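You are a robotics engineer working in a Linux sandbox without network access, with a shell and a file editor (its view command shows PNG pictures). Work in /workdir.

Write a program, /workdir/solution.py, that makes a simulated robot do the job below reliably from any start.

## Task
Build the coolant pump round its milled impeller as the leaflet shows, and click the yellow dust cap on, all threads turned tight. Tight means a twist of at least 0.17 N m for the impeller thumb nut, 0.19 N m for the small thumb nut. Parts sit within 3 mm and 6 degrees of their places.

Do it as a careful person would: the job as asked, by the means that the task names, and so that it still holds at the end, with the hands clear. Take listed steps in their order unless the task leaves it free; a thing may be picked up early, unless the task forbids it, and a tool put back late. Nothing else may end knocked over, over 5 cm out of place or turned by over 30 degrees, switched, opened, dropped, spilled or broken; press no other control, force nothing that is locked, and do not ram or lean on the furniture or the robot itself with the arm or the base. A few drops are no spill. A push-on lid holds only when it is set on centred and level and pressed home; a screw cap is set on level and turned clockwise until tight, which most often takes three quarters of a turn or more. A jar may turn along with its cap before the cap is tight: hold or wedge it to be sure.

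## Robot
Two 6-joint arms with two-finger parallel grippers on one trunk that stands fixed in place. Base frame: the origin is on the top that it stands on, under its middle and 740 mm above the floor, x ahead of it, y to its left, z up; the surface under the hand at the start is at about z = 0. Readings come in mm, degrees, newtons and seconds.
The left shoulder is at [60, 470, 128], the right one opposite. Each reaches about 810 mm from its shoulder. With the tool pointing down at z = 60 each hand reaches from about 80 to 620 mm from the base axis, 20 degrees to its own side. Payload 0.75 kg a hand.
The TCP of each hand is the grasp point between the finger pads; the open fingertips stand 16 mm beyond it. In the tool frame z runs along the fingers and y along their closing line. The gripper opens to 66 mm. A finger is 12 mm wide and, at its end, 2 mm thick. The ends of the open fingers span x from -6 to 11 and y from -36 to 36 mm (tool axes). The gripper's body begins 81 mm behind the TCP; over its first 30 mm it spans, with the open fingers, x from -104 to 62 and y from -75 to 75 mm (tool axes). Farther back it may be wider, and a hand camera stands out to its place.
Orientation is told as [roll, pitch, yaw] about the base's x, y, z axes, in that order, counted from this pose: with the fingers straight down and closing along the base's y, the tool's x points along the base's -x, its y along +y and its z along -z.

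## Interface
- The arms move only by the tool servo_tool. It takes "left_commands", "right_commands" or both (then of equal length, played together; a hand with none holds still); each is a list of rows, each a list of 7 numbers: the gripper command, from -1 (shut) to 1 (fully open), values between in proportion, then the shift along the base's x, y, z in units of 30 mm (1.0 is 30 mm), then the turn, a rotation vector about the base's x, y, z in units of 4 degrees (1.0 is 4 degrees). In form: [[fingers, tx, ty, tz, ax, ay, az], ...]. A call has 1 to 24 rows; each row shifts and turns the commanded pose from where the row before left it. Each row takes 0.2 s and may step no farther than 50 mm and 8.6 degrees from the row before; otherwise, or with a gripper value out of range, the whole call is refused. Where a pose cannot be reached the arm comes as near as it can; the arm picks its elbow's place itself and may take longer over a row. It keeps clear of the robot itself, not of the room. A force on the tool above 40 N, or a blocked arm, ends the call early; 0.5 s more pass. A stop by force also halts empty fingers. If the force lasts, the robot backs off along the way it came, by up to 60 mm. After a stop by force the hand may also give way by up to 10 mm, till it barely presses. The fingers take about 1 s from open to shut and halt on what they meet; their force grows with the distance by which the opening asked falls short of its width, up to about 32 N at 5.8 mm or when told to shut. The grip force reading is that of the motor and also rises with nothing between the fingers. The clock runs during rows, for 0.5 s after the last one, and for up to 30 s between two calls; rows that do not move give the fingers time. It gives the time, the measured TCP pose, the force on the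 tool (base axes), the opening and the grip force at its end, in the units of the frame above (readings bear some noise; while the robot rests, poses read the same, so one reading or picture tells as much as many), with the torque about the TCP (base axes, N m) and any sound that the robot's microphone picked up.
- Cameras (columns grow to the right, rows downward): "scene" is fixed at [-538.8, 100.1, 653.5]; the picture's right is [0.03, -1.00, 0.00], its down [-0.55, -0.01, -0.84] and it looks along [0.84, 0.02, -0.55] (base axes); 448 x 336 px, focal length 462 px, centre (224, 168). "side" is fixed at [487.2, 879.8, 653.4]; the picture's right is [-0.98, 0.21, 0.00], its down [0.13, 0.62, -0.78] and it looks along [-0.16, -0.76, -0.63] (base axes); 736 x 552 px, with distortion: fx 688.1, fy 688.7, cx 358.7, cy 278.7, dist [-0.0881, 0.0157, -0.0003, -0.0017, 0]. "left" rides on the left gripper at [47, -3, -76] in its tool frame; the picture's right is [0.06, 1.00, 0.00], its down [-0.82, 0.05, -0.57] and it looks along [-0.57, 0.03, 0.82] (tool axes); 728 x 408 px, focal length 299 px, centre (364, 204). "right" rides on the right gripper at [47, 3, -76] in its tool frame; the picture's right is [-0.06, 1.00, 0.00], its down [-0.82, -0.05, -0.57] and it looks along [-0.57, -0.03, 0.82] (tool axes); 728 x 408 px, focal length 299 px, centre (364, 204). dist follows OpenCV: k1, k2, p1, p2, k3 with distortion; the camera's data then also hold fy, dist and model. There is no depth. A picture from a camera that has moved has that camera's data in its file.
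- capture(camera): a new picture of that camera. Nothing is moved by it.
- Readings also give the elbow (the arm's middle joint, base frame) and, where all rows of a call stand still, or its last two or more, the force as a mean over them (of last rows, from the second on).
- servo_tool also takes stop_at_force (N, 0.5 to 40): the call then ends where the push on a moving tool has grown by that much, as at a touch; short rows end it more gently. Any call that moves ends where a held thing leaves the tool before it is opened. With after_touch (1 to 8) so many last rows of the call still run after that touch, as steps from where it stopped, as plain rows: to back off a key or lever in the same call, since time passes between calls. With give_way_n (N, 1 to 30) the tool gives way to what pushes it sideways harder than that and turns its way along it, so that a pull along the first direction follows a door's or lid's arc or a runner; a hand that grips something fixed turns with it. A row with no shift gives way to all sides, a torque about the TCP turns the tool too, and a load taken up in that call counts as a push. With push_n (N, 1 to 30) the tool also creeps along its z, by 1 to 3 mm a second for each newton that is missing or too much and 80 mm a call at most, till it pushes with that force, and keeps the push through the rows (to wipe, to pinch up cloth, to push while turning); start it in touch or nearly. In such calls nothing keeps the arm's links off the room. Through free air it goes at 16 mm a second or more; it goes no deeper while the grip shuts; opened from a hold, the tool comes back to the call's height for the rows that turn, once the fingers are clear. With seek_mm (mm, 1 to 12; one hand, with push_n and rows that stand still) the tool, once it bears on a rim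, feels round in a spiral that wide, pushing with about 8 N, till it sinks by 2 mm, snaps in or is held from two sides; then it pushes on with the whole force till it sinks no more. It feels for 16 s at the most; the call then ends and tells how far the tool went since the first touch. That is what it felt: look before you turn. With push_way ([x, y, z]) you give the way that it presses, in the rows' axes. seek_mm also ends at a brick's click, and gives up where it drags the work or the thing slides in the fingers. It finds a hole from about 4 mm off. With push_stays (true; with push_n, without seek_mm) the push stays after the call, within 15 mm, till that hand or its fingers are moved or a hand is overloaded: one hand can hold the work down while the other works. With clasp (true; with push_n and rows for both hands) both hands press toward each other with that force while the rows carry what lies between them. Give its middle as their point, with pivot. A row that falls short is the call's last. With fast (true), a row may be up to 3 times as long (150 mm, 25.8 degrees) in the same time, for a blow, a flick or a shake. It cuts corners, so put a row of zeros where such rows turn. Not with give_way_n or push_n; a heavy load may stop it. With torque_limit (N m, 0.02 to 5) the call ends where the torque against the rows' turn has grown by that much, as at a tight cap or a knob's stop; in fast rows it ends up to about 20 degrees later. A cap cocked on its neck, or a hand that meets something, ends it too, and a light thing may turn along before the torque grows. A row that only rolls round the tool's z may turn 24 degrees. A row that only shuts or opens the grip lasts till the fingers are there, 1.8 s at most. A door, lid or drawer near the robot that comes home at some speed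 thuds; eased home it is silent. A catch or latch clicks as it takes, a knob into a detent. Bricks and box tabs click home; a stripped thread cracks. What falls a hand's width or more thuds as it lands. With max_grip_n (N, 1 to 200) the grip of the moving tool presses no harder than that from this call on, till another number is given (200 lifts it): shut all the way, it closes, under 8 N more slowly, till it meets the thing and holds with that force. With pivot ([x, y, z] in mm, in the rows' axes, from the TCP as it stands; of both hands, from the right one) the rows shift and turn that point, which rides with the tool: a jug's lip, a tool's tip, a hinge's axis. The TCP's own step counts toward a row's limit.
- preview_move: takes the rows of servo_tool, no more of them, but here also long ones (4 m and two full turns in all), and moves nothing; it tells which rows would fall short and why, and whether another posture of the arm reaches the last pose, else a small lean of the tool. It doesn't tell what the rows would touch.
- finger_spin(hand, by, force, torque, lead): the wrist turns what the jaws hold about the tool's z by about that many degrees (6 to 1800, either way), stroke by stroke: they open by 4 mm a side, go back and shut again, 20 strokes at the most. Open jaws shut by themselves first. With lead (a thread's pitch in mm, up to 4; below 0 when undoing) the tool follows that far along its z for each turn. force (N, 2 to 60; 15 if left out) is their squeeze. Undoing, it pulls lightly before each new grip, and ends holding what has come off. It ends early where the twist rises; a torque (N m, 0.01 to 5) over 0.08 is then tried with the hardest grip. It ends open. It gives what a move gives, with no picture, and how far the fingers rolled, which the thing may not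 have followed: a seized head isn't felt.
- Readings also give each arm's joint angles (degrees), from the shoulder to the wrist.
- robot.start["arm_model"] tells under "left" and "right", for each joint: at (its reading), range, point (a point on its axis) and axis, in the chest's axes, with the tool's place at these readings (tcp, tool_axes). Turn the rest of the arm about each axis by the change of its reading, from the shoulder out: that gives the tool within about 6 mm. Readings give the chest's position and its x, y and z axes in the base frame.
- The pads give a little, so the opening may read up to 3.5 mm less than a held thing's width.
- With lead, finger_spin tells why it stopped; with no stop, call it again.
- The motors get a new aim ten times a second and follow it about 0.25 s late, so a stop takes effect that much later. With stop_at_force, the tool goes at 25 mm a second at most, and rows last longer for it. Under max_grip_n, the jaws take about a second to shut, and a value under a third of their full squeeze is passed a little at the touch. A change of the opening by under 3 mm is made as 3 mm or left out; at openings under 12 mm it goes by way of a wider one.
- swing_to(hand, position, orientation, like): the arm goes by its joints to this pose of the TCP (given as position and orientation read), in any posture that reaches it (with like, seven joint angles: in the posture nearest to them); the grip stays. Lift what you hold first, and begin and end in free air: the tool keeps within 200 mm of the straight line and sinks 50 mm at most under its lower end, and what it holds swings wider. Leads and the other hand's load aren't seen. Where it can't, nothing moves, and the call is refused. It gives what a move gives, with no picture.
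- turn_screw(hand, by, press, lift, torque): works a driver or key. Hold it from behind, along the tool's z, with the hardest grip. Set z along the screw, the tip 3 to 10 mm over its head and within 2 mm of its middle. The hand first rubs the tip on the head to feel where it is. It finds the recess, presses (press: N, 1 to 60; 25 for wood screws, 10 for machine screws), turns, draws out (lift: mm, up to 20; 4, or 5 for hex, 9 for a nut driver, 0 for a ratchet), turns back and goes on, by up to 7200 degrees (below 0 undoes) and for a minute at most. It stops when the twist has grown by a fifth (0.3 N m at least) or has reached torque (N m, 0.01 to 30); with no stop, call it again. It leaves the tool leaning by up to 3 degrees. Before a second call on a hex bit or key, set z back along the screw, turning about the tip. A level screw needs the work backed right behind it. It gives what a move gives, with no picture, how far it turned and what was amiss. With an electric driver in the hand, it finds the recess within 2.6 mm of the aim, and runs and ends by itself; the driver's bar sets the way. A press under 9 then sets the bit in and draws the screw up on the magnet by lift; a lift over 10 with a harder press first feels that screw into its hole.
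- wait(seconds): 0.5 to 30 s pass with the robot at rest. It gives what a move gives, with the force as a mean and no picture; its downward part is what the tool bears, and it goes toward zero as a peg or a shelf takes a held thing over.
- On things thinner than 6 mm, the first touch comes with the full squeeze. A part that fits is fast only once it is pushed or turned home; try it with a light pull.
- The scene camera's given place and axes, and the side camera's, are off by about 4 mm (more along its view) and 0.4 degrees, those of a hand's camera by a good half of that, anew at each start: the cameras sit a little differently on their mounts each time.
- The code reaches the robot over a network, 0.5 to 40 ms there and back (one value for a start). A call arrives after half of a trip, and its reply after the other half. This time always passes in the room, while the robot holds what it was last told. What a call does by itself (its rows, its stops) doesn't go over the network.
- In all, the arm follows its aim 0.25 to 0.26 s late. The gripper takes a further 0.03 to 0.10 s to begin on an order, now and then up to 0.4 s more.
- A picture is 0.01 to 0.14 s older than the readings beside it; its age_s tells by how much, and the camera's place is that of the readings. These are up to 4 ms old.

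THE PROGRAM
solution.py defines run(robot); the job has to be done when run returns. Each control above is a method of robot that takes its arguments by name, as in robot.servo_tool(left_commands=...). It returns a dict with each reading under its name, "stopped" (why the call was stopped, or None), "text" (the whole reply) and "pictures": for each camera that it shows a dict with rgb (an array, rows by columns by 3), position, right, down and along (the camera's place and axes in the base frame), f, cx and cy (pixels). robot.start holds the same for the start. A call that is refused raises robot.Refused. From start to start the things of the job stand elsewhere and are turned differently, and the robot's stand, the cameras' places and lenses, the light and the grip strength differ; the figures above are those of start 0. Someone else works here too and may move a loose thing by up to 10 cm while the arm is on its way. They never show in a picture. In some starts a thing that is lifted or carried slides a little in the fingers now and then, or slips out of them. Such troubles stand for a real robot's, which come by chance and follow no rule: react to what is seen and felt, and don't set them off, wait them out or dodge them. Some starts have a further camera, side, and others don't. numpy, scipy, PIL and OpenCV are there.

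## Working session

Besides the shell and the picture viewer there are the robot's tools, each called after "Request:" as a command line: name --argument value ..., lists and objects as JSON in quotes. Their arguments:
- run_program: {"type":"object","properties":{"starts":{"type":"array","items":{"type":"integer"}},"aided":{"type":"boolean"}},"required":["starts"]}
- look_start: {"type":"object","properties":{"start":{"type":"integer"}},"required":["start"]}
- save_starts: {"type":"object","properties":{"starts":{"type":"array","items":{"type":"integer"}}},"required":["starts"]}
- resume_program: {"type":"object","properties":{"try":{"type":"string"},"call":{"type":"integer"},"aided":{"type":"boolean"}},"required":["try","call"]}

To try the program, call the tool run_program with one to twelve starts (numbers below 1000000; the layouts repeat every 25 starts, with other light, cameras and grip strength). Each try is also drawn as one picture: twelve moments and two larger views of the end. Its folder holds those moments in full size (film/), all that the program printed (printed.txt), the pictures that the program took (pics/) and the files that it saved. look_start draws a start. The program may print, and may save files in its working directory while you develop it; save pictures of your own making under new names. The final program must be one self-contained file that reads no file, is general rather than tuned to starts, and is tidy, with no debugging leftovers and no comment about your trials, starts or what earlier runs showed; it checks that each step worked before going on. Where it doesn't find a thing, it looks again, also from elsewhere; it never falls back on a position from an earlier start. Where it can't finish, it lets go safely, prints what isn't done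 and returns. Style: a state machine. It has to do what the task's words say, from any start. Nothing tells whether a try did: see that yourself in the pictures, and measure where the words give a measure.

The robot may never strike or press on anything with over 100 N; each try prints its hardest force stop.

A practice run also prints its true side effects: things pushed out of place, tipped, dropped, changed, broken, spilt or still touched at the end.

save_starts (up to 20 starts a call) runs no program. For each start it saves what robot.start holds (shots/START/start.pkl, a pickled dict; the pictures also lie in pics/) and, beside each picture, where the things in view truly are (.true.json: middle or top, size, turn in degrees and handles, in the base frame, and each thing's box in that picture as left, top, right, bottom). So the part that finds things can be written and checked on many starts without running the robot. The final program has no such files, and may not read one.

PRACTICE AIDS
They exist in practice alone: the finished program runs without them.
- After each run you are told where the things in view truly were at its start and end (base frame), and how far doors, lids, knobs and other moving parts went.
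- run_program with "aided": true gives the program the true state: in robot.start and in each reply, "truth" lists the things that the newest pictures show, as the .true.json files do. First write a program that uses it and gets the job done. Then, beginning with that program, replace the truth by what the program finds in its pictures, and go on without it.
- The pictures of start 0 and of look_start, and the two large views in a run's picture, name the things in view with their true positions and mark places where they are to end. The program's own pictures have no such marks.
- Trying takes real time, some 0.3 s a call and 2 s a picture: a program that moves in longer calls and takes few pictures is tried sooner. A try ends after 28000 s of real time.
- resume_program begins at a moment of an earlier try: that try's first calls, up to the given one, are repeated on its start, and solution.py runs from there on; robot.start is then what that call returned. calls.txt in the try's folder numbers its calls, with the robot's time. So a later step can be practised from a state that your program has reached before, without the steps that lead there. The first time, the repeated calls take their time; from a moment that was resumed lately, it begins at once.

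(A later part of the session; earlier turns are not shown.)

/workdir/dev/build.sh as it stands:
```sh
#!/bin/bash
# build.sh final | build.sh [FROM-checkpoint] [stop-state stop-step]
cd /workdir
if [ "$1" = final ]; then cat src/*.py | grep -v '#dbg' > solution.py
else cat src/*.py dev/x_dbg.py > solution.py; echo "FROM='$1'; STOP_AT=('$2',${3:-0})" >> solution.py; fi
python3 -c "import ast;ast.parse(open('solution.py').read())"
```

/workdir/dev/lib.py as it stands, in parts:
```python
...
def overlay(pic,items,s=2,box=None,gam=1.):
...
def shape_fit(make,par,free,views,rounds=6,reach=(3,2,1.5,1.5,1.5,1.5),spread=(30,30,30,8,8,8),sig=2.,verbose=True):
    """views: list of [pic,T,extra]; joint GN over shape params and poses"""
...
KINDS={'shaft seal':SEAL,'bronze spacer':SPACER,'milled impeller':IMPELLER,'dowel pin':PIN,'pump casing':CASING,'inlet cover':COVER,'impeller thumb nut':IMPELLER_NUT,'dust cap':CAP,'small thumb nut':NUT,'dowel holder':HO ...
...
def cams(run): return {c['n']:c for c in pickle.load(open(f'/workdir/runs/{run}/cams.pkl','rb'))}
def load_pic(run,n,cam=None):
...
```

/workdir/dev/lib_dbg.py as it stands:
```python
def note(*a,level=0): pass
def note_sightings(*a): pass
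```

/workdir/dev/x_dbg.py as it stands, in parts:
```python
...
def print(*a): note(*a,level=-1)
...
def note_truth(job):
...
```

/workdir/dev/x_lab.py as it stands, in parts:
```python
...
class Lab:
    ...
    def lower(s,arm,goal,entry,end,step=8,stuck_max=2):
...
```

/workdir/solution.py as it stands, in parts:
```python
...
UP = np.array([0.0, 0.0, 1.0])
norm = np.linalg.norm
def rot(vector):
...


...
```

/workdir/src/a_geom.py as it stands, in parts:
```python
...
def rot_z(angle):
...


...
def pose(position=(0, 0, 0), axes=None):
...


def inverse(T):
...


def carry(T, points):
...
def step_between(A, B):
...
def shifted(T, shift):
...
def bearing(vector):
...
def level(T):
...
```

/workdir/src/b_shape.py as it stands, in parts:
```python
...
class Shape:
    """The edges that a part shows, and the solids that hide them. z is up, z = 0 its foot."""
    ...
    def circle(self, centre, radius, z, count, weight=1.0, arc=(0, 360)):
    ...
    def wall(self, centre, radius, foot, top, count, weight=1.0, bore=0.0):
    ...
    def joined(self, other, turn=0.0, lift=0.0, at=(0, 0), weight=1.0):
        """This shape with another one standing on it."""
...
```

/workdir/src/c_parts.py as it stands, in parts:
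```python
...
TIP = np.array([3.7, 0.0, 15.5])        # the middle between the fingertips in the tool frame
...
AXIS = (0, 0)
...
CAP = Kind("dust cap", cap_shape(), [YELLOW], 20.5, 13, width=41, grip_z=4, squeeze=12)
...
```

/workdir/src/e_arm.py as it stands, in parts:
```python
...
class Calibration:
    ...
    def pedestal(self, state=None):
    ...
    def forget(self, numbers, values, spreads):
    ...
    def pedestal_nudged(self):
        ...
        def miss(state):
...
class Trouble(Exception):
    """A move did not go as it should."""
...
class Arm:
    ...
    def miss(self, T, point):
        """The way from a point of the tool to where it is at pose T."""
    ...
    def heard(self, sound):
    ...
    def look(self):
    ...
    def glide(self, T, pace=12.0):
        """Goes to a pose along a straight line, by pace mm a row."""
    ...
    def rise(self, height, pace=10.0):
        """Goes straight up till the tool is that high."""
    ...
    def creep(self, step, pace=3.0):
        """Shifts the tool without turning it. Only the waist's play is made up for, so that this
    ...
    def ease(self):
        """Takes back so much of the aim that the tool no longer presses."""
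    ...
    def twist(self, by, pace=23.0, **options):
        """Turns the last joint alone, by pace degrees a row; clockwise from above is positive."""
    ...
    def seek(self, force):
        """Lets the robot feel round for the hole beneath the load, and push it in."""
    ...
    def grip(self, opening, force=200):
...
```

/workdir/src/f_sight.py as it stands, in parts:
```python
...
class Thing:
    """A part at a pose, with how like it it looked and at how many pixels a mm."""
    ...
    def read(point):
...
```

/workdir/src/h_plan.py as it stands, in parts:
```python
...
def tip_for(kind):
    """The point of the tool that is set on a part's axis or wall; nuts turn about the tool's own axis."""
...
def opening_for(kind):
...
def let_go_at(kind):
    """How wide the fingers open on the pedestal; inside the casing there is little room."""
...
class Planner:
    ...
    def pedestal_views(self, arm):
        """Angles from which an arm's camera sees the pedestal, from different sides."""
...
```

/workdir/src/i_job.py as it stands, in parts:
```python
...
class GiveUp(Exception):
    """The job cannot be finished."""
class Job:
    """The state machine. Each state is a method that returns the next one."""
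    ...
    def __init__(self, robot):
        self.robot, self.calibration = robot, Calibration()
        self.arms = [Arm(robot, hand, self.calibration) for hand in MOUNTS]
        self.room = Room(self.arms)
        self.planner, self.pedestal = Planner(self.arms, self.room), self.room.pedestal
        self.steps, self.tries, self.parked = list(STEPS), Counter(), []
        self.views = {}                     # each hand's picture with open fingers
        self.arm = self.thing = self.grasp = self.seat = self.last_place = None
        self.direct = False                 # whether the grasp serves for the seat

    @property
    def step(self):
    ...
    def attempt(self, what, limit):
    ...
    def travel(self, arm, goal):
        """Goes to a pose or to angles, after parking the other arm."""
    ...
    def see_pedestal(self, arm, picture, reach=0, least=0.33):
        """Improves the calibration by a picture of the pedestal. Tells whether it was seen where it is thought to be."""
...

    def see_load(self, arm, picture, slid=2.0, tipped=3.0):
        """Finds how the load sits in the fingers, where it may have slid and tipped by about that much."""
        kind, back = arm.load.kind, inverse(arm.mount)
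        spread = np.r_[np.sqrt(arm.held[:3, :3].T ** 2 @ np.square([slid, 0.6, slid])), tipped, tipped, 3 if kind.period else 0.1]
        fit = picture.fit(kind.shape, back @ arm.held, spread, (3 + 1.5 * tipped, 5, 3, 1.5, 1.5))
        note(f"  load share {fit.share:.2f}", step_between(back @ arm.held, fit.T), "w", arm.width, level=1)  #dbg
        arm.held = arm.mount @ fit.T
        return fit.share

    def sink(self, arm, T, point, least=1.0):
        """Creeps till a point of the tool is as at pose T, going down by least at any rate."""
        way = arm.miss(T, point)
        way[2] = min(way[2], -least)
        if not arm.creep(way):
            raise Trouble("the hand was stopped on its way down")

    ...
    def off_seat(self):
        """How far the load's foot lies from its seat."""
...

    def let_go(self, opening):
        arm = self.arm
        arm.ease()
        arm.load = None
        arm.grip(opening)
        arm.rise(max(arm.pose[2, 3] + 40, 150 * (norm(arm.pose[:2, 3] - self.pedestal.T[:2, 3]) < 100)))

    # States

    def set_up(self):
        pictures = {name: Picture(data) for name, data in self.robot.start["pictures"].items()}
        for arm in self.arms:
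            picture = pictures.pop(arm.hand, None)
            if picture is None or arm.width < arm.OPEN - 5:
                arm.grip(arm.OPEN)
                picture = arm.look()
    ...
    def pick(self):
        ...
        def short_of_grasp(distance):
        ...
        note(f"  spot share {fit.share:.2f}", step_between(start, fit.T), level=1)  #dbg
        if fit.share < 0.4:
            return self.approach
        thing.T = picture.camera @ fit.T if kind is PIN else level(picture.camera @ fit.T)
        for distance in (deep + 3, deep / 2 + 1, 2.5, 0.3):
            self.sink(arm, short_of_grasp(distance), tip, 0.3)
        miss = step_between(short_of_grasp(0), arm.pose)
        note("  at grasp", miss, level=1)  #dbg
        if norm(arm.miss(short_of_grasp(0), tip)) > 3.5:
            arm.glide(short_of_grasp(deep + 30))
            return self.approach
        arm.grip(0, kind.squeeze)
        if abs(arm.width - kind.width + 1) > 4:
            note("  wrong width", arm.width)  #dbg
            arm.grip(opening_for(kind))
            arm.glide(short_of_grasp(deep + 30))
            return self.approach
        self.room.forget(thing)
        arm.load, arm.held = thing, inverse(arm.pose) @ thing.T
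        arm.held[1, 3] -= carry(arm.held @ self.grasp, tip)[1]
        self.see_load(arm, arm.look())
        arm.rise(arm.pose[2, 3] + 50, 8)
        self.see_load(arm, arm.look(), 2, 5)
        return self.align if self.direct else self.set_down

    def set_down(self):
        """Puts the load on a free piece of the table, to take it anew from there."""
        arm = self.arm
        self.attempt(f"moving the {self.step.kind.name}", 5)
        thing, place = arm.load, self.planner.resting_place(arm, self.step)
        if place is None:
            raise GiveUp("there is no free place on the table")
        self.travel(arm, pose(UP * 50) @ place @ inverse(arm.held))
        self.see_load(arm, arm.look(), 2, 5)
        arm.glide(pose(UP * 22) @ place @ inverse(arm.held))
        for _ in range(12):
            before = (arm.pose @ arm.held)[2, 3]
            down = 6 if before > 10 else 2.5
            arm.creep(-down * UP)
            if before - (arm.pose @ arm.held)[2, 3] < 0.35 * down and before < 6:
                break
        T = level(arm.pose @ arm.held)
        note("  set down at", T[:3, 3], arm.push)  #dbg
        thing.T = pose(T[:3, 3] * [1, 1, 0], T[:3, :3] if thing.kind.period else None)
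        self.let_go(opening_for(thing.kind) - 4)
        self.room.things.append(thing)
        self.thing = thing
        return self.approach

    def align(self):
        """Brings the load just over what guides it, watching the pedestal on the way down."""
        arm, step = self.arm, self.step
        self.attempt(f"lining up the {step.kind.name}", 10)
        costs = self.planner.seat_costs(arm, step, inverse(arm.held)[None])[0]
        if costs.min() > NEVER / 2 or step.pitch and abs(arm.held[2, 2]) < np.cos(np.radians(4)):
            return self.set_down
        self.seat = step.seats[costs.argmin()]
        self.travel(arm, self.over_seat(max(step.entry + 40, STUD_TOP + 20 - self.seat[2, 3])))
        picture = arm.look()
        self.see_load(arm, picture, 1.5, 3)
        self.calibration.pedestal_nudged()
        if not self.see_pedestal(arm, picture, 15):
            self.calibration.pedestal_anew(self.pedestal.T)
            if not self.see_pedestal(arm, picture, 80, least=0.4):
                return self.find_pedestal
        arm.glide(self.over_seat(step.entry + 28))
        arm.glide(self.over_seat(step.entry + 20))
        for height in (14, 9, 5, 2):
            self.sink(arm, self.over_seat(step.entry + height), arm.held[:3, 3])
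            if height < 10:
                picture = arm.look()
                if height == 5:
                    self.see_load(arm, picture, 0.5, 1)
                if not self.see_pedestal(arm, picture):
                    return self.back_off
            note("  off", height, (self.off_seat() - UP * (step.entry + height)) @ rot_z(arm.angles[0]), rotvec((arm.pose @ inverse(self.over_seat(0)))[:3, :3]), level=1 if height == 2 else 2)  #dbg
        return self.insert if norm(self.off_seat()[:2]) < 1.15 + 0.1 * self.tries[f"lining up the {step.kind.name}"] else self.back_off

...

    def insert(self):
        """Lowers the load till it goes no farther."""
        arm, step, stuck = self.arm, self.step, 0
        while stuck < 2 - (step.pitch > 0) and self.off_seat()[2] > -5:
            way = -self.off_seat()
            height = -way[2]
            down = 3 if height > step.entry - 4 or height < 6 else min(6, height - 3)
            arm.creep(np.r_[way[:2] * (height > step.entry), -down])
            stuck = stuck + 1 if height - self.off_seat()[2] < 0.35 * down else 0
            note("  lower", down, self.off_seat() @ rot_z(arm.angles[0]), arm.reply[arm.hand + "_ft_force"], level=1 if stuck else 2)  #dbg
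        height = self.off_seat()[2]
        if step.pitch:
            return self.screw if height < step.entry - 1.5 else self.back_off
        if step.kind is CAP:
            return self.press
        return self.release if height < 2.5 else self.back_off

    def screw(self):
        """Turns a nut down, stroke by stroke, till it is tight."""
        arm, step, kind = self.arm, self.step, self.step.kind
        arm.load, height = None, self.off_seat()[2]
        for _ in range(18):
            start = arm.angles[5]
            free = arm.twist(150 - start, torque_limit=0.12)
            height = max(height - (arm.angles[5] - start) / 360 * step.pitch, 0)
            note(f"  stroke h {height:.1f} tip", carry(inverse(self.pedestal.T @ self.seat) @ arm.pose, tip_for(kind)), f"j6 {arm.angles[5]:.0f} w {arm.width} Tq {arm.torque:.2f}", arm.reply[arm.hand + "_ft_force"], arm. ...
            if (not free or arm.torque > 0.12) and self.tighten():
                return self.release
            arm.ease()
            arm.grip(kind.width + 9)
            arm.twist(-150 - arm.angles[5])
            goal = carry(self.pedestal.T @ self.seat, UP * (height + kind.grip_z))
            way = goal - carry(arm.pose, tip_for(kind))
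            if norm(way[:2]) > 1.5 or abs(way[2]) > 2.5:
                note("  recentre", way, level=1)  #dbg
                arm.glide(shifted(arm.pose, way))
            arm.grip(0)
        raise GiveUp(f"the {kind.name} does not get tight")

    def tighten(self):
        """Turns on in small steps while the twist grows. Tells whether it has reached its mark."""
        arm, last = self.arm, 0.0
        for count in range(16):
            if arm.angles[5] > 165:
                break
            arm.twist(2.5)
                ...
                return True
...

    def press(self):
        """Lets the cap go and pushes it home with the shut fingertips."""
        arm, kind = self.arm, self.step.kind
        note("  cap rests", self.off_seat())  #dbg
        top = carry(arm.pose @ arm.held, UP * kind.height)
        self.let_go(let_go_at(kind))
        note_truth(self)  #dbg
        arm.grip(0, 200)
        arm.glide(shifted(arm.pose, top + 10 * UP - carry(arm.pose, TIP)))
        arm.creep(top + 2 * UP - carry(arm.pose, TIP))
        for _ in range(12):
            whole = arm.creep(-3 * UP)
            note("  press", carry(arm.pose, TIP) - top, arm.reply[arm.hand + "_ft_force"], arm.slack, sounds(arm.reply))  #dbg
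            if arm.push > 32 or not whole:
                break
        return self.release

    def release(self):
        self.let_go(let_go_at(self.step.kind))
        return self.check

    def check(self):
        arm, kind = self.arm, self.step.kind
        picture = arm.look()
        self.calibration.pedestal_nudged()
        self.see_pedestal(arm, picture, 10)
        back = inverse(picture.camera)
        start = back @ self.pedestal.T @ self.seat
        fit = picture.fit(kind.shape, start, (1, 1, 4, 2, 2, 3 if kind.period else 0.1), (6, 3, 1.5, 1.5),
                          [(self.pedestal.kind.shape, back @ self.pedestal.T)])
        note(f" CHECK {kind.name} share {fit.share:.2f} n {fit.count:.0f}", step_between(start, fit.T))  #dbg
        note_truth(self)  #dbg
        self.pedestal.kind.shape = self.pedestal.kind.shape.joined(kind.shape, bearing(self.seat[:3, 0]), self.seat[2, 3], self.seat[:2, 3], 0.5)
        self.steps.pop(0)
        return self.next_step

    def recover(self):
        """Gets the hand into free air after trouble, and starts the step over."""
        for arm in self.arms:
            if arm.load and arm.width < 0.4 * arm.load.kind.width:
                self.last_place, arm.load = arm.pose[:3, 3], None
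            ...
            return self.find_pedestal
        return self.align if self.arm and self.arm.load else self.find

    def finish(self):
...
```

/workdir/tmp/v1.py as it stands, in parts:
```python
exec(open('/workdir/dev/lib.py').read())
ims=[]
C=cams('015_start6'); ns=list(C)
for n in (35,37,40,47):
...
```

```bash
cd /workdir; python3 - <<'E'
import re
f='src/i_job.py'; s=open(f).read()
def between(a,b,new):
    global s
    i=s.index(a); j=s.index(b,i); s=s[:i]+new+s[j:]
def sub(a,b):
    global s
    assert s.count(a)==1,(a,s.count(a)); s=s.replace(a,b)
between('    def see_load(','    def sink(','''    def see_load(self, arm, picture):
        """Finds how the load sits in the fingers. Unless the picture speaks against it, it has hardly moved."""
        load, back = arm.load, inverse(arm.mount)

        def fit_from(held, spread, reaches):
            return picture.fit(load.kind.shape, back @ held, spread, reaches, axes=held[:3, :3])

        fit = fit_from(arm.held, (0.5, 0.4, 0.5, 0.6, 1, 0.6), (2, 1.5, 1.5))
        if fit.share < 0.9 * load.likeness:
            turns = [(0, 0), (-10, 0), (10, 0)] + [(0, -8), (0, 8)] * (load.kind.period > 0)
            starts = [pose(TIP + (x, 0, z), rot([0, tip, 0])) @ pose(-TIP) @ arm.held @ pose(axes=rot_z(turn))
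                      for x in (0, -3, 3, -6, 6) for z in (0, 3, -3, 6, 9) for tip, turn in turns]
            other = max((fit_from(held, (2, 0.5, 2, 1, 5, 2), (5, 3, 1.5, 1.5)) for held in starts), key=lambda f: f.worth)
            note(f"  load first {fit.share:.2f} other {other.share:.2f}", step_between(fit.T, other.T), level=1)  #dbg
            fit = other if other.worth > max(fit.worth + 0.07, 0.3) else fit
        note(f"  load share {fit.share:.2f}", step_between(back @ arm.held, fit.T), "w", arm.width, level=1 if norm(step_between(back @ arm.held, fit.T)) < 3 else 0)  #dbg
        arm.held, load.likeness = arm.mount @ fit.T, max(fit.share, 0.75)

    def see_seated(self, picture):
        """Where a picture shows the step's part at its seat or above it, if it does."""
        kind, back = self.step.kind, inverse(picture.camera)
        seat, screens = self.pedestal.T @ self.seat, [(self.pedestal.kind.shape, back @ self.pedestal.T)]
        spread = (1, 1, 1.5, 1.5, 1.5, 3 if kind.period else 0.1)
        fits = [picture.fit(kind.shape, back @ seat @ pose(UP * height), spread, (4, 2.5, 1.5, 1.5), screens)
                for height in np.arange(0, self.step.entry + 3, 3)]
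        fit = max(fits, key=lambda f: f.worth + 0.08 * (f is fits[0]))
        note(f" CHECK {kind.name} share {fit.share:.2f} n {fit.count:.0f}", step_between(back @ seat, fit.T), "seat", fits[0].share, "others", max(f.share for f in fits[2:]))  #dbg
        return picture.camera @ fit.T if fit.share > 0.45 else None

''')
between('    def let_go(','    # States','''    def lower(self, way_left, slow_above, limit):
        """Creeps down, by short steps at either end, till the hand pushes with limit or something snaps.

        way_left tells how far the load has to go; it is steered sideways only above slow_above.
        """
        arm = self.arm
        for _ in range(40):
            way = way_left()
            if arm.push > limit or way[2] > 4 or arm.heard("snap"):
                break
            down = 3 if -way[2] > slow_above - 4 else np.clip(-way[2] - 3, 3, 6)
            whole = arm.creep(np.r_[way[:2] * (-way[2] > slow_above), -down])
            note("  lower", down, -way_left() @ rot_z(arm.angles[0]), arm.reply[arm.hand + "_ft_force"], level=1 if arm.push > limit else 2)  #dbg
            if not whole:
                break

    def take_hold(self):
        """Shuts the fingers on the chosen thing. Tells whether they hold something of its width."""
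        arm, thing, kind = self.arm, self.thing, self.step.kind
        arm.grip(0, kind.squeeze)
        if abs(arm.width - kind.width + 1) > 4:
            note("  wrong width", arm.width)  #dbg
            return False
        self.room.forget(thing)
        arm.load, arm.held, thing.likeness = thing, inverse(arm.pose) @ thing.T, 0.75
        arm.held[1, 3] -= carry(arm.held @ self.grasp, tip_for(kind))[1]
        self.see_load(arm, arm.look())
        return True

    def let_go(self, opening):
        arm = self.arm
        arm.ease()
        arm.load = None
        arm.grip(opening)
        arm.rise(max(arm.pose[2, 3] + 40, 150 * (norm(arm.pose[:2, 3] - self.pedestal.T[:2, 3]) < 100)))

''')
sub('''        self.last_place = None
        return self.find if''','''        self.last_place, self.seat, self.turned, self.fast = None, None, 0.0, False
        return self.find if''')
sub('''        self.direct = False                 # whether the grasp serves for the seat
''','''        self.direct = False                 # whether the grasp serves for the seat
        self.turned, self.fast = 0.0, False  # how far a nut has been turned; whether it is tight, or the cap is home
''')
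between('        if norm(arm.miss(short_of_grasp(0), tip)) > 3.5:','    def set_down(','''        if norm(arm.miss(short_of_grasp(0), tip)) > 3.5 or not self.take_hold():
            arm.grip(opening_for(kind))
            arm.glide(short_of_grasp(deep + 30))
            return self.approach
        arm.rise(arm.pose[2, 3] + 50, 8)
        self.see_load(arm, arm.look())
        return self.align if self.direct else self.set_down

''')
between('        self.see_load(arm, arm.look(), 2, 5)\n        arm.glide(pose(UP * 22)','        T = level(arm.pose @ arm.held)','''        self.see_load(arm, arm.look())
        arm.glide(pose(UP * 22) @ place @ inverse(arm.held))
        self.lower(lambda: -UP * (arm.pose @ arm.held)[2, 3], 50, min(arm.push, 6) + 6)
''')
sub("self.see_load(arm, picture, 1.5, 3)","self.see_load(arm, picture)")
sub("self.see_load(arm, picture, 0.5, 1)","self.see_load(arm, picture)")
between('    def insert(','    def tighten(','''    def insert(self):
        """Lowers the load to where it rests; if it catches on a rim, the hand feels round for the way in."""
        arm, step = self.arm, self.step
        limit, slack = min(arm.push, 6) + step.push, min(3.2, (step.entry - step.rest) / 2 + 0.3)
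        for last in (False, True):
            self.lower(lambda: -self.off_seat() + UP * step.rest, step.entry - step.rest, limit)
            if self.off_seat()[2] < step.rest + slack:
                self.fast = arm.heard("snap")
                return self.screw if step.pitch else self.press if step.kind is CAP and not self.fast else self.release
            if not last:
                arm.seek(step.push + 4)
                note("  sought", self.off_seat(), arm.reply[arm.hand + "_ft_force"], arm.reply["text"][:400])  #dbg
        return self.back_off

    def screw(self):
        """Turns a nut down, stroke by stroke and slowly toward the end, till it is tight."""
        arm, step, kind = self.arm, self.step, self.step.kind
        arm.load, easy = None, 360 * step.rest / step.pitch
        for _ in range(16):
            start, free = arm.angles[5], True
            for end, pace in ((min(start + easy - self.turned, 150), 23), (150, 5)):
                if free and end > arm.angles[5] + 5:
                    free = arm.twist(end - arm.angles[5], pace, torque_limit=0.12)
            self.turned += arm.angles[5] - start
            note(f"  stroke {self.turned:.0f} tip", carry(inverse(self.pedestal.T @ self.seat) @ arm.pose, tip_for(kind)), f"j6 {arm.angles[5]:.0f} w {arm.width} Tq {arm.torque:.2f}", arm.reply[arm.hand + "_ft_force"], arm.slack, level=1)  #dbg
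            if abs(arm.width - kind.width + 1) > 4:
                raise Trouble(f"the fingers have lost the {kind.name}")
            if (not free or arm.torque > 0.12) and self.tighten():
                self.fast = True
                return self.release
            arm.ease()
            arm.grip(kind.width + 9)
            arm.twist(-150 - arm.angles[5])
            tip = carry(inverse(self.pedestal.T @ self.seat) @ arm.pose, tip_for(kind))
            height = max(step.rest * (1 - self.turned / easy), 0) + kind.grip_z
            way = (self.pedestal.T @ self.seat)[:3, :3] @ (UP * height - tip)
            if norm(way[:2]) > 2.5 or tip[2] < 0.5:
                note("  recentre", way, level=1)  #dbg
                arm.glide(shifted(arm.pose, way * [1, 1, 0.5]))
            elif way[2] < -2.5:
                note("  follow down", way, level=1)  #dbg
                arm.creep(way)
            arm.grip(0)
        raise GiveUp(f"the {kind.name} does not get tight")

''')
between('    def press(','    def recover(','''    def press(self):
        """Lets the cap go and pushes it home with the shut fingertips."""
        arm, kind = self.arm, self.step.kind
        note("  cap rests", self.off_seat())  #dbg
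        top = carry(self.pedestal.T @ self.seat, UP * kind.height)
        self.let_go(let_go_at(kind))
        arm.grip(0)
        arm.glide(shifted(arm.pose, top + 18 * UP - carry(arm.pose, TIP)))
        self.lower(lambda: top - carry(arm.pose, TIP), 6, 32)
        self.fast = arm.heard("snap") or carry(arm.pose, TIP)[2] < top[2] + 2.3
        return self.release

    def release(self):
        self.let_go(let_go_at(self.step.kind))
        return self.check

    def check(self):
        """Looks, from elsewhere too if need be, whether the part sits on its seat."""
        arm, step, kind = self.arm, self.step, self.step.kind
        for angles in [None, *self.planner.pedestal_views(arm)[:3]]:
            if angles is not None:
                arm.opening = arm.OPEN
                self.travel(arm, angles)
            picture = arm.look()
            self.calibration.pedestal_nudged()
            T = self.see_seated(picture) if self.see_pedestal(arm, picture, 15) else None
            if T is not None:
                break
        else:
            self.last_place, self.seat, self.fast = self.pedestal.T[:3, 3], None, False
            return self.find
        note_truth(self)  #dbg
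        if T[2, 3] > self.seat[2, 3] + 3.5 or (step.pitch or kind is CAP) and not self.fast:
            self.thing.T = T
            return self.retake
        self.pedestal.kind.shape = self.pedestal.kind.shape.joined(kind.shape, bearing(self.seat[:3, 0]), self.seat[2, 3], self.seat[:2, 3], 0.5)
        self.steps.pop(0)
        return self.next_step

    def retake(self):
        """Grips a part anew that is on the pedestal but not home."""
        arm, kind = self.arm, self.step.kind
        self.attempt(f"seating the {kind.name}", 4)
        T, deep = self.thing.T @ self.grasp, kind.height - kind.grip_z
        arm.opening, self.fast = let_go_at(kind) + 2, False
        self.travel(arm, shifted(T, UP * max(deep + 35, 150 - T[2, 3])))
        self.see_pedestal(arm, arm.look(), 15)
        arm.glide(shifted(T, UP * (deep + 20)))
        for height in (deep + 10, deep + 3, deep / 2 + 1, 2.5, 0.3):
            self.sink(arm, shifted(T, UP * height), tip_for(kind), 0.3)
        return self.insert if self.take_hold() else self.release

''')
sub("        return self.align if self.arm and self.arm.load else self.find\n","        return self.align if self.arm and self.arm.load else self.find if self.seat is None else self.check\n")
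sub('''        self.travel(arm, pose(UP * 50) @ place''','''        self.seat = None
        self.travel(arm, pose(UP * 50) @ place''')
open(f,'w').write(s)
E
grep -n "likeness" src/i_job.py; dev/build.sh; python3 - <<'E'
exec(open('/workdir/dev/lib.py').read())
C=cams('015_start6'); ns=list(C)
class J: pass
class A: pass
def note(*a,level=0): print(*a)
import types
for n0 in (35,83,130,235,830):
    c=C[n0]; a=A(); a.mount=c['mount']; a.held=c['held']; a.width=c['width']; K=[k for k in KINDS.values() if k.name==c['load']][0]; a.load=Thing(K,None,.75)
    for n in ns[ns.index(n0):]:
        if C[n]['load']!=K.name: break
        p,_=load_pic('015_start6',n); t=time.time(); print(n,K.name,end=''); Job.see_load(None,a,p)
        if time.time()-t>.3: print('   cpu',round(time.time()-t,1))
E
```

```text
107:        if fit.share < 0.9 * load.likeness:
115:        arm.held, load.likeness = arm.mount @ fit.T, max(fit.share, 0.75)
167:        arm.load, arm.held, thing.likeness = thing, inverse(arm.pose) @ thing.T, 0.75
202:                self.pedestal.T = max(found, key=lambda thing: thing.likeness).T
277:            seen = [thing for thing in self.room.observe(arm.look()) if thing.kind is kind and thing.likeness > 0.42]
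35 shaft seal  load first 0.59 other 0.60 [ 0.17 -0.11 -0.25 -0.38 -0.44 -0.13]
  load share 0.59 [-0.04  0.02 -0.24 -0.21 -0.15  0.  ] w 27.0
37 shaft seal  load first 0.65 other 0.67 [ 0.14 -0.14 -0.13 -0.57 -0.68 -0.05]
  load share 0.65 [ 0.09 -0.07 -0.17 -0.   -0.18 -0.  ] w 27.0
40 shaft seal  load first 0.60 other 0.61 [ 0.19 -0.13 -0.38 -0.59 -0.42 -0.29]
  load share 0.60 [ 0.12 -0.09 -0.26 -0.14  0.03  0.  ] w 27.0
45 shaft seal  load first 0.56 other 0.60 [ 0.7  -0.38 -0.88  0.61  1.18  0.09]
  load share 0.56 [ 0.06 -0.02 -0.13 -0.22 -0.13 -0.  ] w 27.0
47 shaft seal  load first 0.57 other 0.60 [ 0.09 -0.15 -0.17 -0.47 -0.24 -0.01]
  load share 0.57 [ 0.04 -0.03 -0.06 -0.17 -0.09 -0.  ] w 27.0
49 shaft seal  load first 0.60 other 0.61 [ 0.05 -0.1  -0.05 -0.51 -0.21 -0.25]
  load share 0.60 [ 0.02 -0.06 -0.09 -0.05 -0.01 -0.  ] w 27.0
83 bronze spacer  load share 0.83 [ 0.09 -0.07  0.07 -0.86 -0.46  0.  ] w 19.6
85 bronze spacer  load share 0.82 [-0.06  0.01  0.16 -0.32 -0.23 -0.  ] w 19.6
87 bronze spacer  load share 0.80 [ 0.01  0.03  0.18 -0.38 -0.32  0.  ] w 19.6
92 bronze spacer  load share 0.77 [-0.01  0.06  0.15 -0.07 -0.07  0.  ] w 19.6
94 bronze spacer  load share 0.79 [-0.02  0.04  0.13  0.11  0.01 -0.  ] w 19.6
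96 bronze spacer  load share 0.79 [-0.02  0.05  0.11  0.1   0.03 -0.  ] w 19.6
130 dowel pin  load first 0.43 other 0.80 [ 8.82  2.24 -2.4   2.55 -9.32  0.06]
  load share 0.80 [ 8.9   2.22 -2.37  2.49 -9.2   0.06] w 6.7
132 dowel pin  load first 0.66 other 0.85 [-7.65 -1.99  3.37 -2.41  8.79  0.01]
  load share 0.85 [-7.63 -1.93  3.35 -2.43  8.74  0.01] w 6.7
134 dowel pin  load share 0.86 [ 0.01 -0.17  0.06 -0.08 -0.15  0.  ] w 6.7
139 dowel pin  load share 0.94 [-0.11 -0.03  0.05 -0.17  0.11 -0.  ] w 6.7
141 dowel pin  load share 0.94 [-0.02 -0.02  0.07 -0.05 -0.04 -0.  ] w 6.7
143 dowel pin  load share 0.93 [-0.04 -0.02  0.1   0.02 -0.06 -0.  ] w 6.7
148 dowel pin  load share 0.84 [ 0.   -0.04  0.09 -0.11 -0.12 -0.  ] w 6.7
153 dowel pin  load share 0.89 [ 0.01  0.01  0.06 -0.09 -0.11 -0.  ] w 6.7
155 dowel pin  load share 0.89 [-0.06 -0.04  0.02 -0.09  0.04  0.  ] w 6.7
157 dowel pin  load share 0.91 [-0.07 -0.    0.03 -0.05  0.06  0.  ] w 6.7
235 impeller  load share 0.87 [-0.13  0.03 -0.17 -0.07  0.17  0.  ] w 20.2
237 impeller  load first 0.68 other 0.68 [ 0.   -0.01 -0.02  0.01 -0.   -0.08]
  load share 0.68 [ 0.04 -0.03 -0.01 -0.07 -0.03 -0.01] w 20.2
   cpu 0.6
239 impeller  load share 0.72 [-0.05 -0.06 -0.03 -0.07  0.1  -0.02] w 20.2
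244 impeller  load share 0.69 [-0.1   0.   -0.07  0.08  0.25  0.02] w 20.2
246 impeller  load share 0.70 [-0.01 -0.03 -0.11  0.    0.1   0.02] w 20.2
248 impeller  load share 0.73 [-0.01  0.02 -0.03  0.08  0.02  0.02] w 20.2
260 impeller  load first 0.16 other 0.59 [ 1.14 -0.76 -5.49 -1.16 -1.66  9.14]
  load share 0.59 [ 1.39 -0.97 -5.55 -1.67 -1.98  9.15] w 20.2
   cpu 0.5
265 impeller  load first 0.64 other 0.67 [ 0.13 -0.01 -0.38  0.19 -0.07  1.09]
  load share 0.64 [ 0.04 -0.01 -0.22  0.1   0.02  0.1 ] w 20.2
   cpu 0.5
267 impeller  load first 0.66 other 0.67 [ 0.12 -0.03 -0.28  0.12 -0.14  1.21]
  load share 0.66 [ 0.03  0.01 -0.09  0.04  0.04  0.08] w 20.2
   cpu 0.5
269 impeller  load share 0.71 [-0.01  0.03 -0.03  0.09 -0.01  0.13] w 20.2
279 impeller  load first 0.53 other 0.71 [-1.59  1.68  1.21  2.51  2.14  6.61]
  load share 0.71 [-1.59  1.72  1.12  3.26  2.65  6.71] w 20.2
   cpu 0.5
284 impeller  load share 0.72 [-0.22  0.07 -0.2   0.32  0.47 -0.15] w 20.2
286 impeller  load share 0.77 [-0.12 -0.05 -0.15  0.03  0.29 -0.16] w 20.2
288 impeller  load share 0.78 [-0.05 -0.01 -0.05  0.02  0.14 -0.15] w 20.2
300 impeller  load share 0.71 [ 0.09  0.19 -0.04  0.53 -0.04 -0.11] w 20.2
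305 impeller  load share 0.80 [-0.34  0.52  0.18  0.8   0.52 -0.09] w 20.2
307 impeller  load share 0.83 [-0.05  0.09 -0.    0.2   0.12 -0.12] w 20.2
309 impeller  load share 0.83 [-0.03  0.03  0.03  0.01  0.04 -0.09] w 20.2
830 dust cap  load share 0.78 [-0.12  0.21 -0.07 -0.05 -0.13 -0.  ] w 40.3
832 dust cap  load share 0.86 [-0.01  0.18 -0.31  0.24  0.12 -0.  ] w 40.3
835 dust cap  load first 0.76 other 0.74 [-0.    0.12 -0.48  0.38  0.08 -0.08]
  load share 0.76 [-0.22  0.14 -0.43  0.05 -0.04 -0.  ] w 40.3
840 dust cap  load share 0.78 [ 0.03  0.07 -0.15  0.18  0.03 -0.  ] w 40.3
842 dust cap  load share 0.79 [ 0.02  0.01 -0.06  0.1  -0.02  0.  ] w 40.3
844 dust cap  load share 0.79 [ 0.01  0.    0.02  0.02 -0.03  0.  ] w 40.3
```

```bash
cd /workdir; cat > tmp/v1.py <<'E'
exec(open('/workdir/dev/lib.py').read())
C=cams('015_start6'); ns=list(C); ims=[]
for n0,n1 in ((35,37),(35,47),(83,85),(83,94)):
    c=C[n0]; K=[k for k in KINDS.values() if k.name==c['load']][0]
    p,_=load_pic('015_start6',n1)
    f=p.fit(K.shape,inverse(c['mount'])@c['held'],(2,.5,2,1,2,1),(2,1.5,1.5,1.5),axes=c['held'][:3,:3]); print(f.share,step_between(inverse(c['mount'])@c['held'],f.T),(c['mount']@f.T)[:3,3])
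    ims.append(overlay(p,[(K.shape,f.T)],6,(305,110,415,215),.6))
cv2.imwrite('/workdir/tmp/o.png',np.vstack([np.hstack(ims[:2]),np.hstack(ims[2:])]))
E
python3 tmp/v1.py
```

```text
0.6467760171953326 [ 0.22 -0.12 -0.73 -0.28 -0.73  0.  ] [ 2.52  0.01 17.64]
0.5748394778542885 [ 0.28 -0.19 -0.87 -0.7  -0.54  0.  ] [ 2.43 -0.02 17.78]
0.8104515931912049 [-0.08  0.12  0.71 -1.11 -0.74 -0.  ] [ 3.11 -0.01 17.89]
0.799045631936474 [-0.09  0.22  0.92 -1.11 -0.86  0.  ] [ 3.2   0.03 17.68]
```

View /workdir/tmp/o.png

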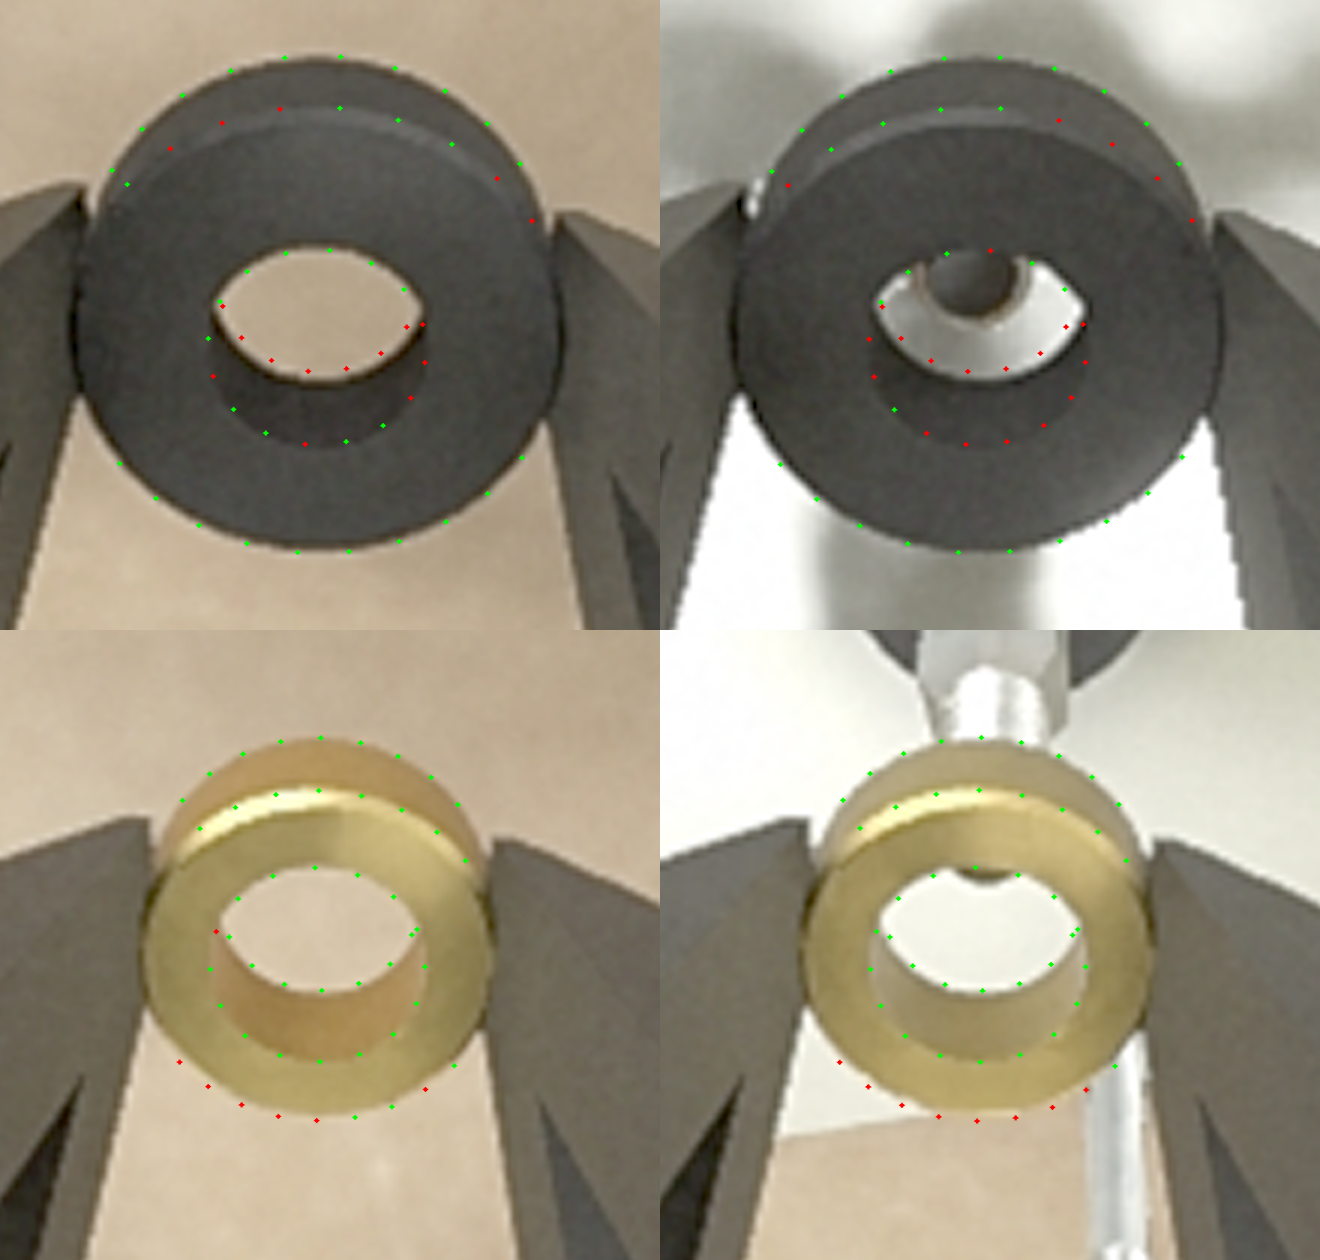

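```bash
cd /workdir; cat > tmp/v2.py <<'E'
exec(open('/workdir/dev/lib.py').read())
C=cams('015_start6'); ns=list(C); ims=[]
def make(p):
    s=Shape(); R,c,b,h=p['R'],p['c'],p['b'],p['h']
    s.circle(AXIS,R,h-c,40); s.circle(AXIS,R-c,h,24,.4); s.circle(AXIS,b,h,20); s.circle(AXIS,b,p['f'],20); s.circle(AXIS,R,c,40)
    s.wall(AXIS,R,c,h-c,2,bore=b); s.wall(AXIS,R-c,0,h,0,bore=b); return s
for n0,nn,par in ((35,(35,37,40,47),dict(R=14,c=.8,b=6.4,h=9,f=0)),(83,(83,85,87,92,94),dict(R=10.5,c=.8,b=6.3,h=9,f=0))):
    c=C[n0]; views=[[load_pic('015_start6',n)[0],inverse(c['mount'])@c['held']] for n in nn]
    par=shape_fit(make,par,['c','b'],views,spread=(3,3,3,2,2,.1))
    for v in views: print((c['mount']@v[1])[:3,3],(c['mount']@v[1])[:3,2])
    print('prior',c['held'][:3,3],c['held'][:3,2])
    for v in views[1::2][:2]: ims.append(overlay(v[0],[(make(par),v[1])],6,(305,110,415,215),.6))
cv2.imwrite('/workdir/tmp/o.png',np.vstack([np.hstack(ims[:2]),np.hstack(ims[2:])]))
for t in C[35]['truth']: print(t['name'],t.get('size'))
E
python3 tmp/v2.py
```

```text
share [0.67 0.73 0.72 0.69]
c=0.51±0.06, b=6.33±0.03
[ 2.51 -0.02 17.65] [ 0.    0.01 -1.  ]
[ 2.35  0.01 17.88] [ 0.01  0.   -1.  ]
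[ 2.17 -0.06 18.22] [ 0.01  0.02 -1.  ]
[ 2.44  0.01 17.68] [ 0.    0.01 -1.  ]
prior [ 2.77  0.   16.91] [ 0. -0. -1.]
share [0.85 0.86 0.86 0.84 0.86]
c=0.64±0.04, b=6.27±0.03
[ 1.75  0.1  20.83] [ 0.01 -0.   -1.  ]
[ 2.    0.11 20.34] [ 0.   -0.01 -1.  ]
[ 1.95  0.12 20.46] [ 0.   -0.01 -1.  ]
[ 2.01  0.11 20.42] [ 0.   -0.01 -1.  ]
[ 2.01  0.12 20.43] [ 0.   -0.01 -1.  ]
prior [ 2.96  0.   18.59] [ 0. -0. -1.]
shaft seal [28.0, 28.0, 9.0]
bronze spacer [21.0, 21.0, 9.0]
milled impeller [56.0, 56.0, 31.0]
dowel pin [8.0, 8.0, 40.0]
dowel pin [8.0, 8.0, 40.0]
pump casing [115.0, 124.0, 40.0]
inlet cover [111.0, 100.0, 38.0]
impeller thumb nut [22.0, 22.0, 21.0]
dust cap [41.0, 41.0, 13.0]
small thumb nut [25.0, 25.0, 16.0]
small thumb nut [25.0, 25.0, 16.0]
small thumb nut [25.0, 25.0, 16.0]
pump pedestal [160.0, 136.0, 101.0]
leaflet [420.0, 193.0, 265.0]
dowel holder [90.0, 36.0, 20.0]
```

View /workdir/tmp/o.png

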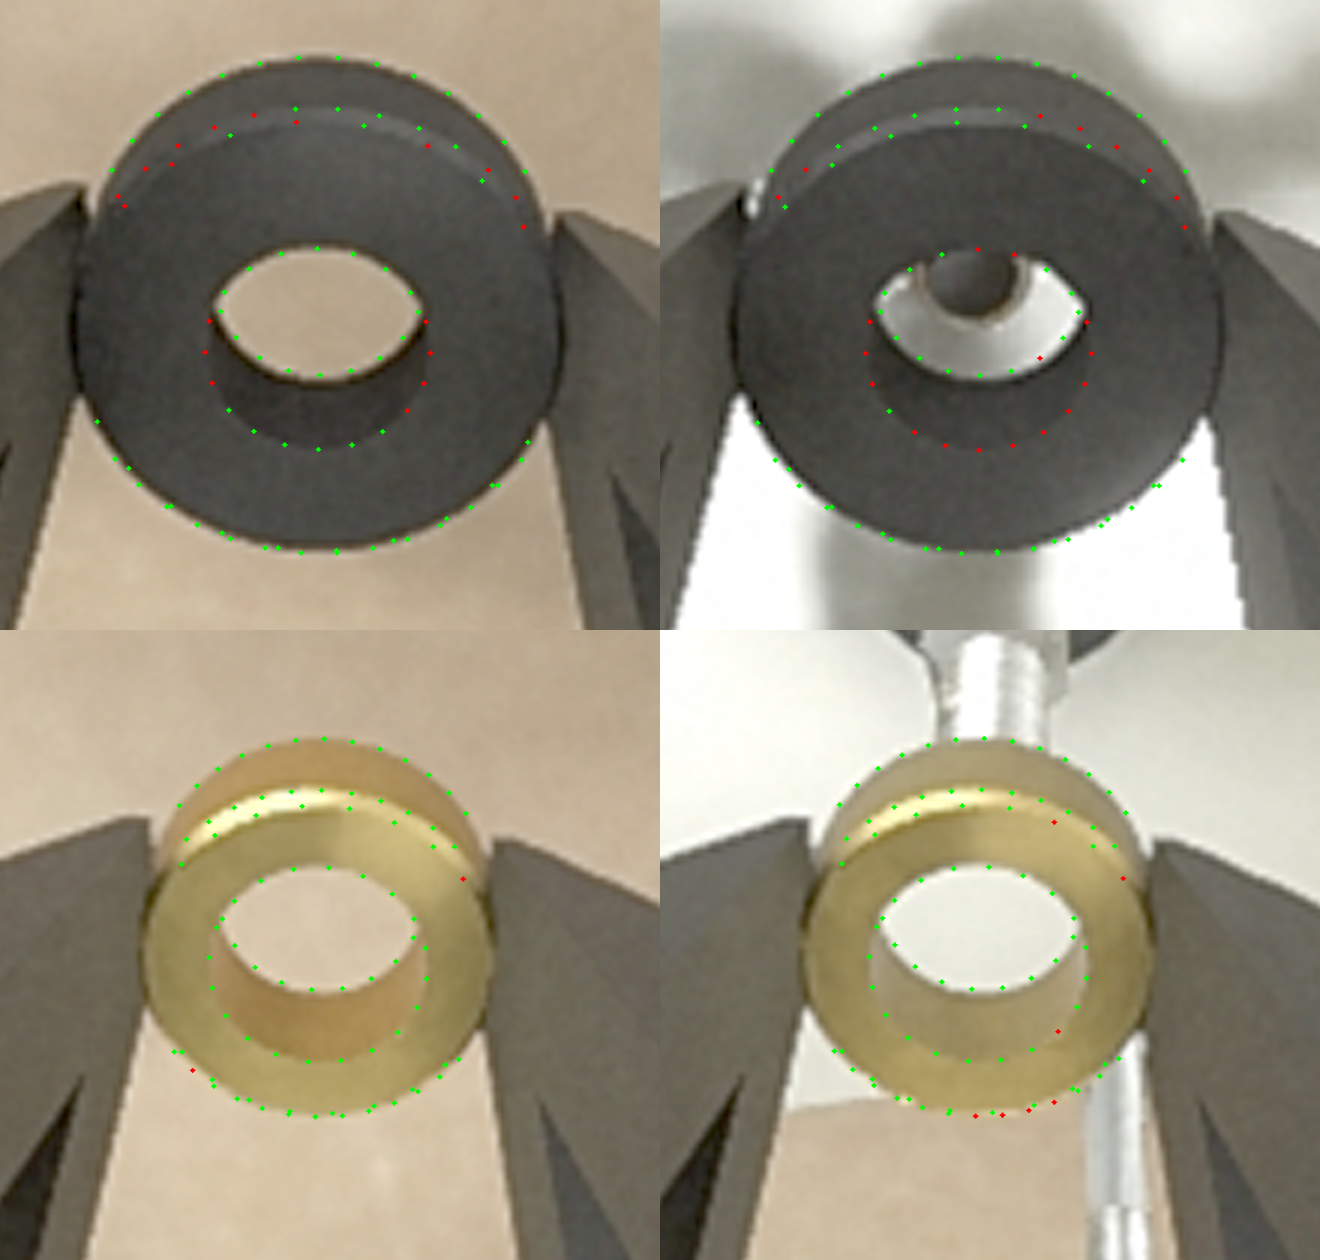

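```bash
cd /workdir; cat > tmp/v2.py <<'E'
exec(open('/workdir/dev/lib.py').read())
C=cams('015_start6'); ns=list(C); ims=[]
def make(p):
    s=Shape(); R,c,b,h=p['R'],p['c'],p['b'],p['h']
    s.circle(AXIS,R,h-c,40); s.circle(AXIS,R-c,h,24,.4); s.circle(AXIS,b,h,20);  s.circle(AXIS,R,p['f']+c,40)
    s.wall(AXIS,R,p['f']+c,h-c,2,bore=b); s.wall(AXIS,R-c,p['f'],h,0,bore=b); return s
for n0,nn,par in ((574,(574,576,578,585),dict(R=12.25,c=.6,b=3.15,h=16,f=5.2)),(659,(659,661,663,670),dict(R=12.25,c=.6,b=3.15,h=16,f=5.2))):
    c=C[n0]; views=[[load_pic('015_start6',n)[0],inverse(c['mount'])@c['held']] for n in nn]
    par=shape_fit(make,par,['c','b','f'],views,spread=(3,3,3,1,1,.1))
    for v in views: print((c['mount']@v[1])[:3,3],(c['mount']@v[1])[:3,2])
    print('prior',c['held'][:3,3],c['held'][:3,2])
    for v in views[1::2][:2]: ims.append(overlay(v[0],[(make(par),v[1])],6,(305,120,415,225),.8))
cv2.imwrite('/workdir/tmp/o.png',np.vstack([np.hstack(ims[:2]),np.hstack(ims[2:])]))
E
python3 tmp/v2.py
```

```text
share [0.84 0.85 0.89 0.87]
c=0.45±0.05, b=3.30±0.04, f=4.86±0.24
[-0.86 -0.18 24.  ] [ 0.01  0.01 -1.  ]
[-0.77 -0.16 23.85] [ 0.01  0.   -1.  ]
[-0.74 -0.2  23.71] [ 0.01  0.01 -1.  ]
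[-0.82 -0.19 23.9 ] [ 0.01  0.   -1.  ]
prior [ 0.15 -0.01 22.05] [ 0.  0. -1.]
share [0.8  0.85 0.91 0.9 ]
c=0.01±0.04, b=3.33±0.04, f=4.67±0.25
[-1.61 -0.02 25.94] [ 0.01  0.   -1.  ]
[-1.77  0.04 26.61] [-0.01  0.   -1.  ]
[-1.66  0.09 26.06] [ 0. -0. -1.]
[-1.75  0.15 26.07] [ 0.01 -0.01 -1.  ]
prior [-0.17  0.04 22.8 ] [ 0.01 -0.   -1.  ]
```

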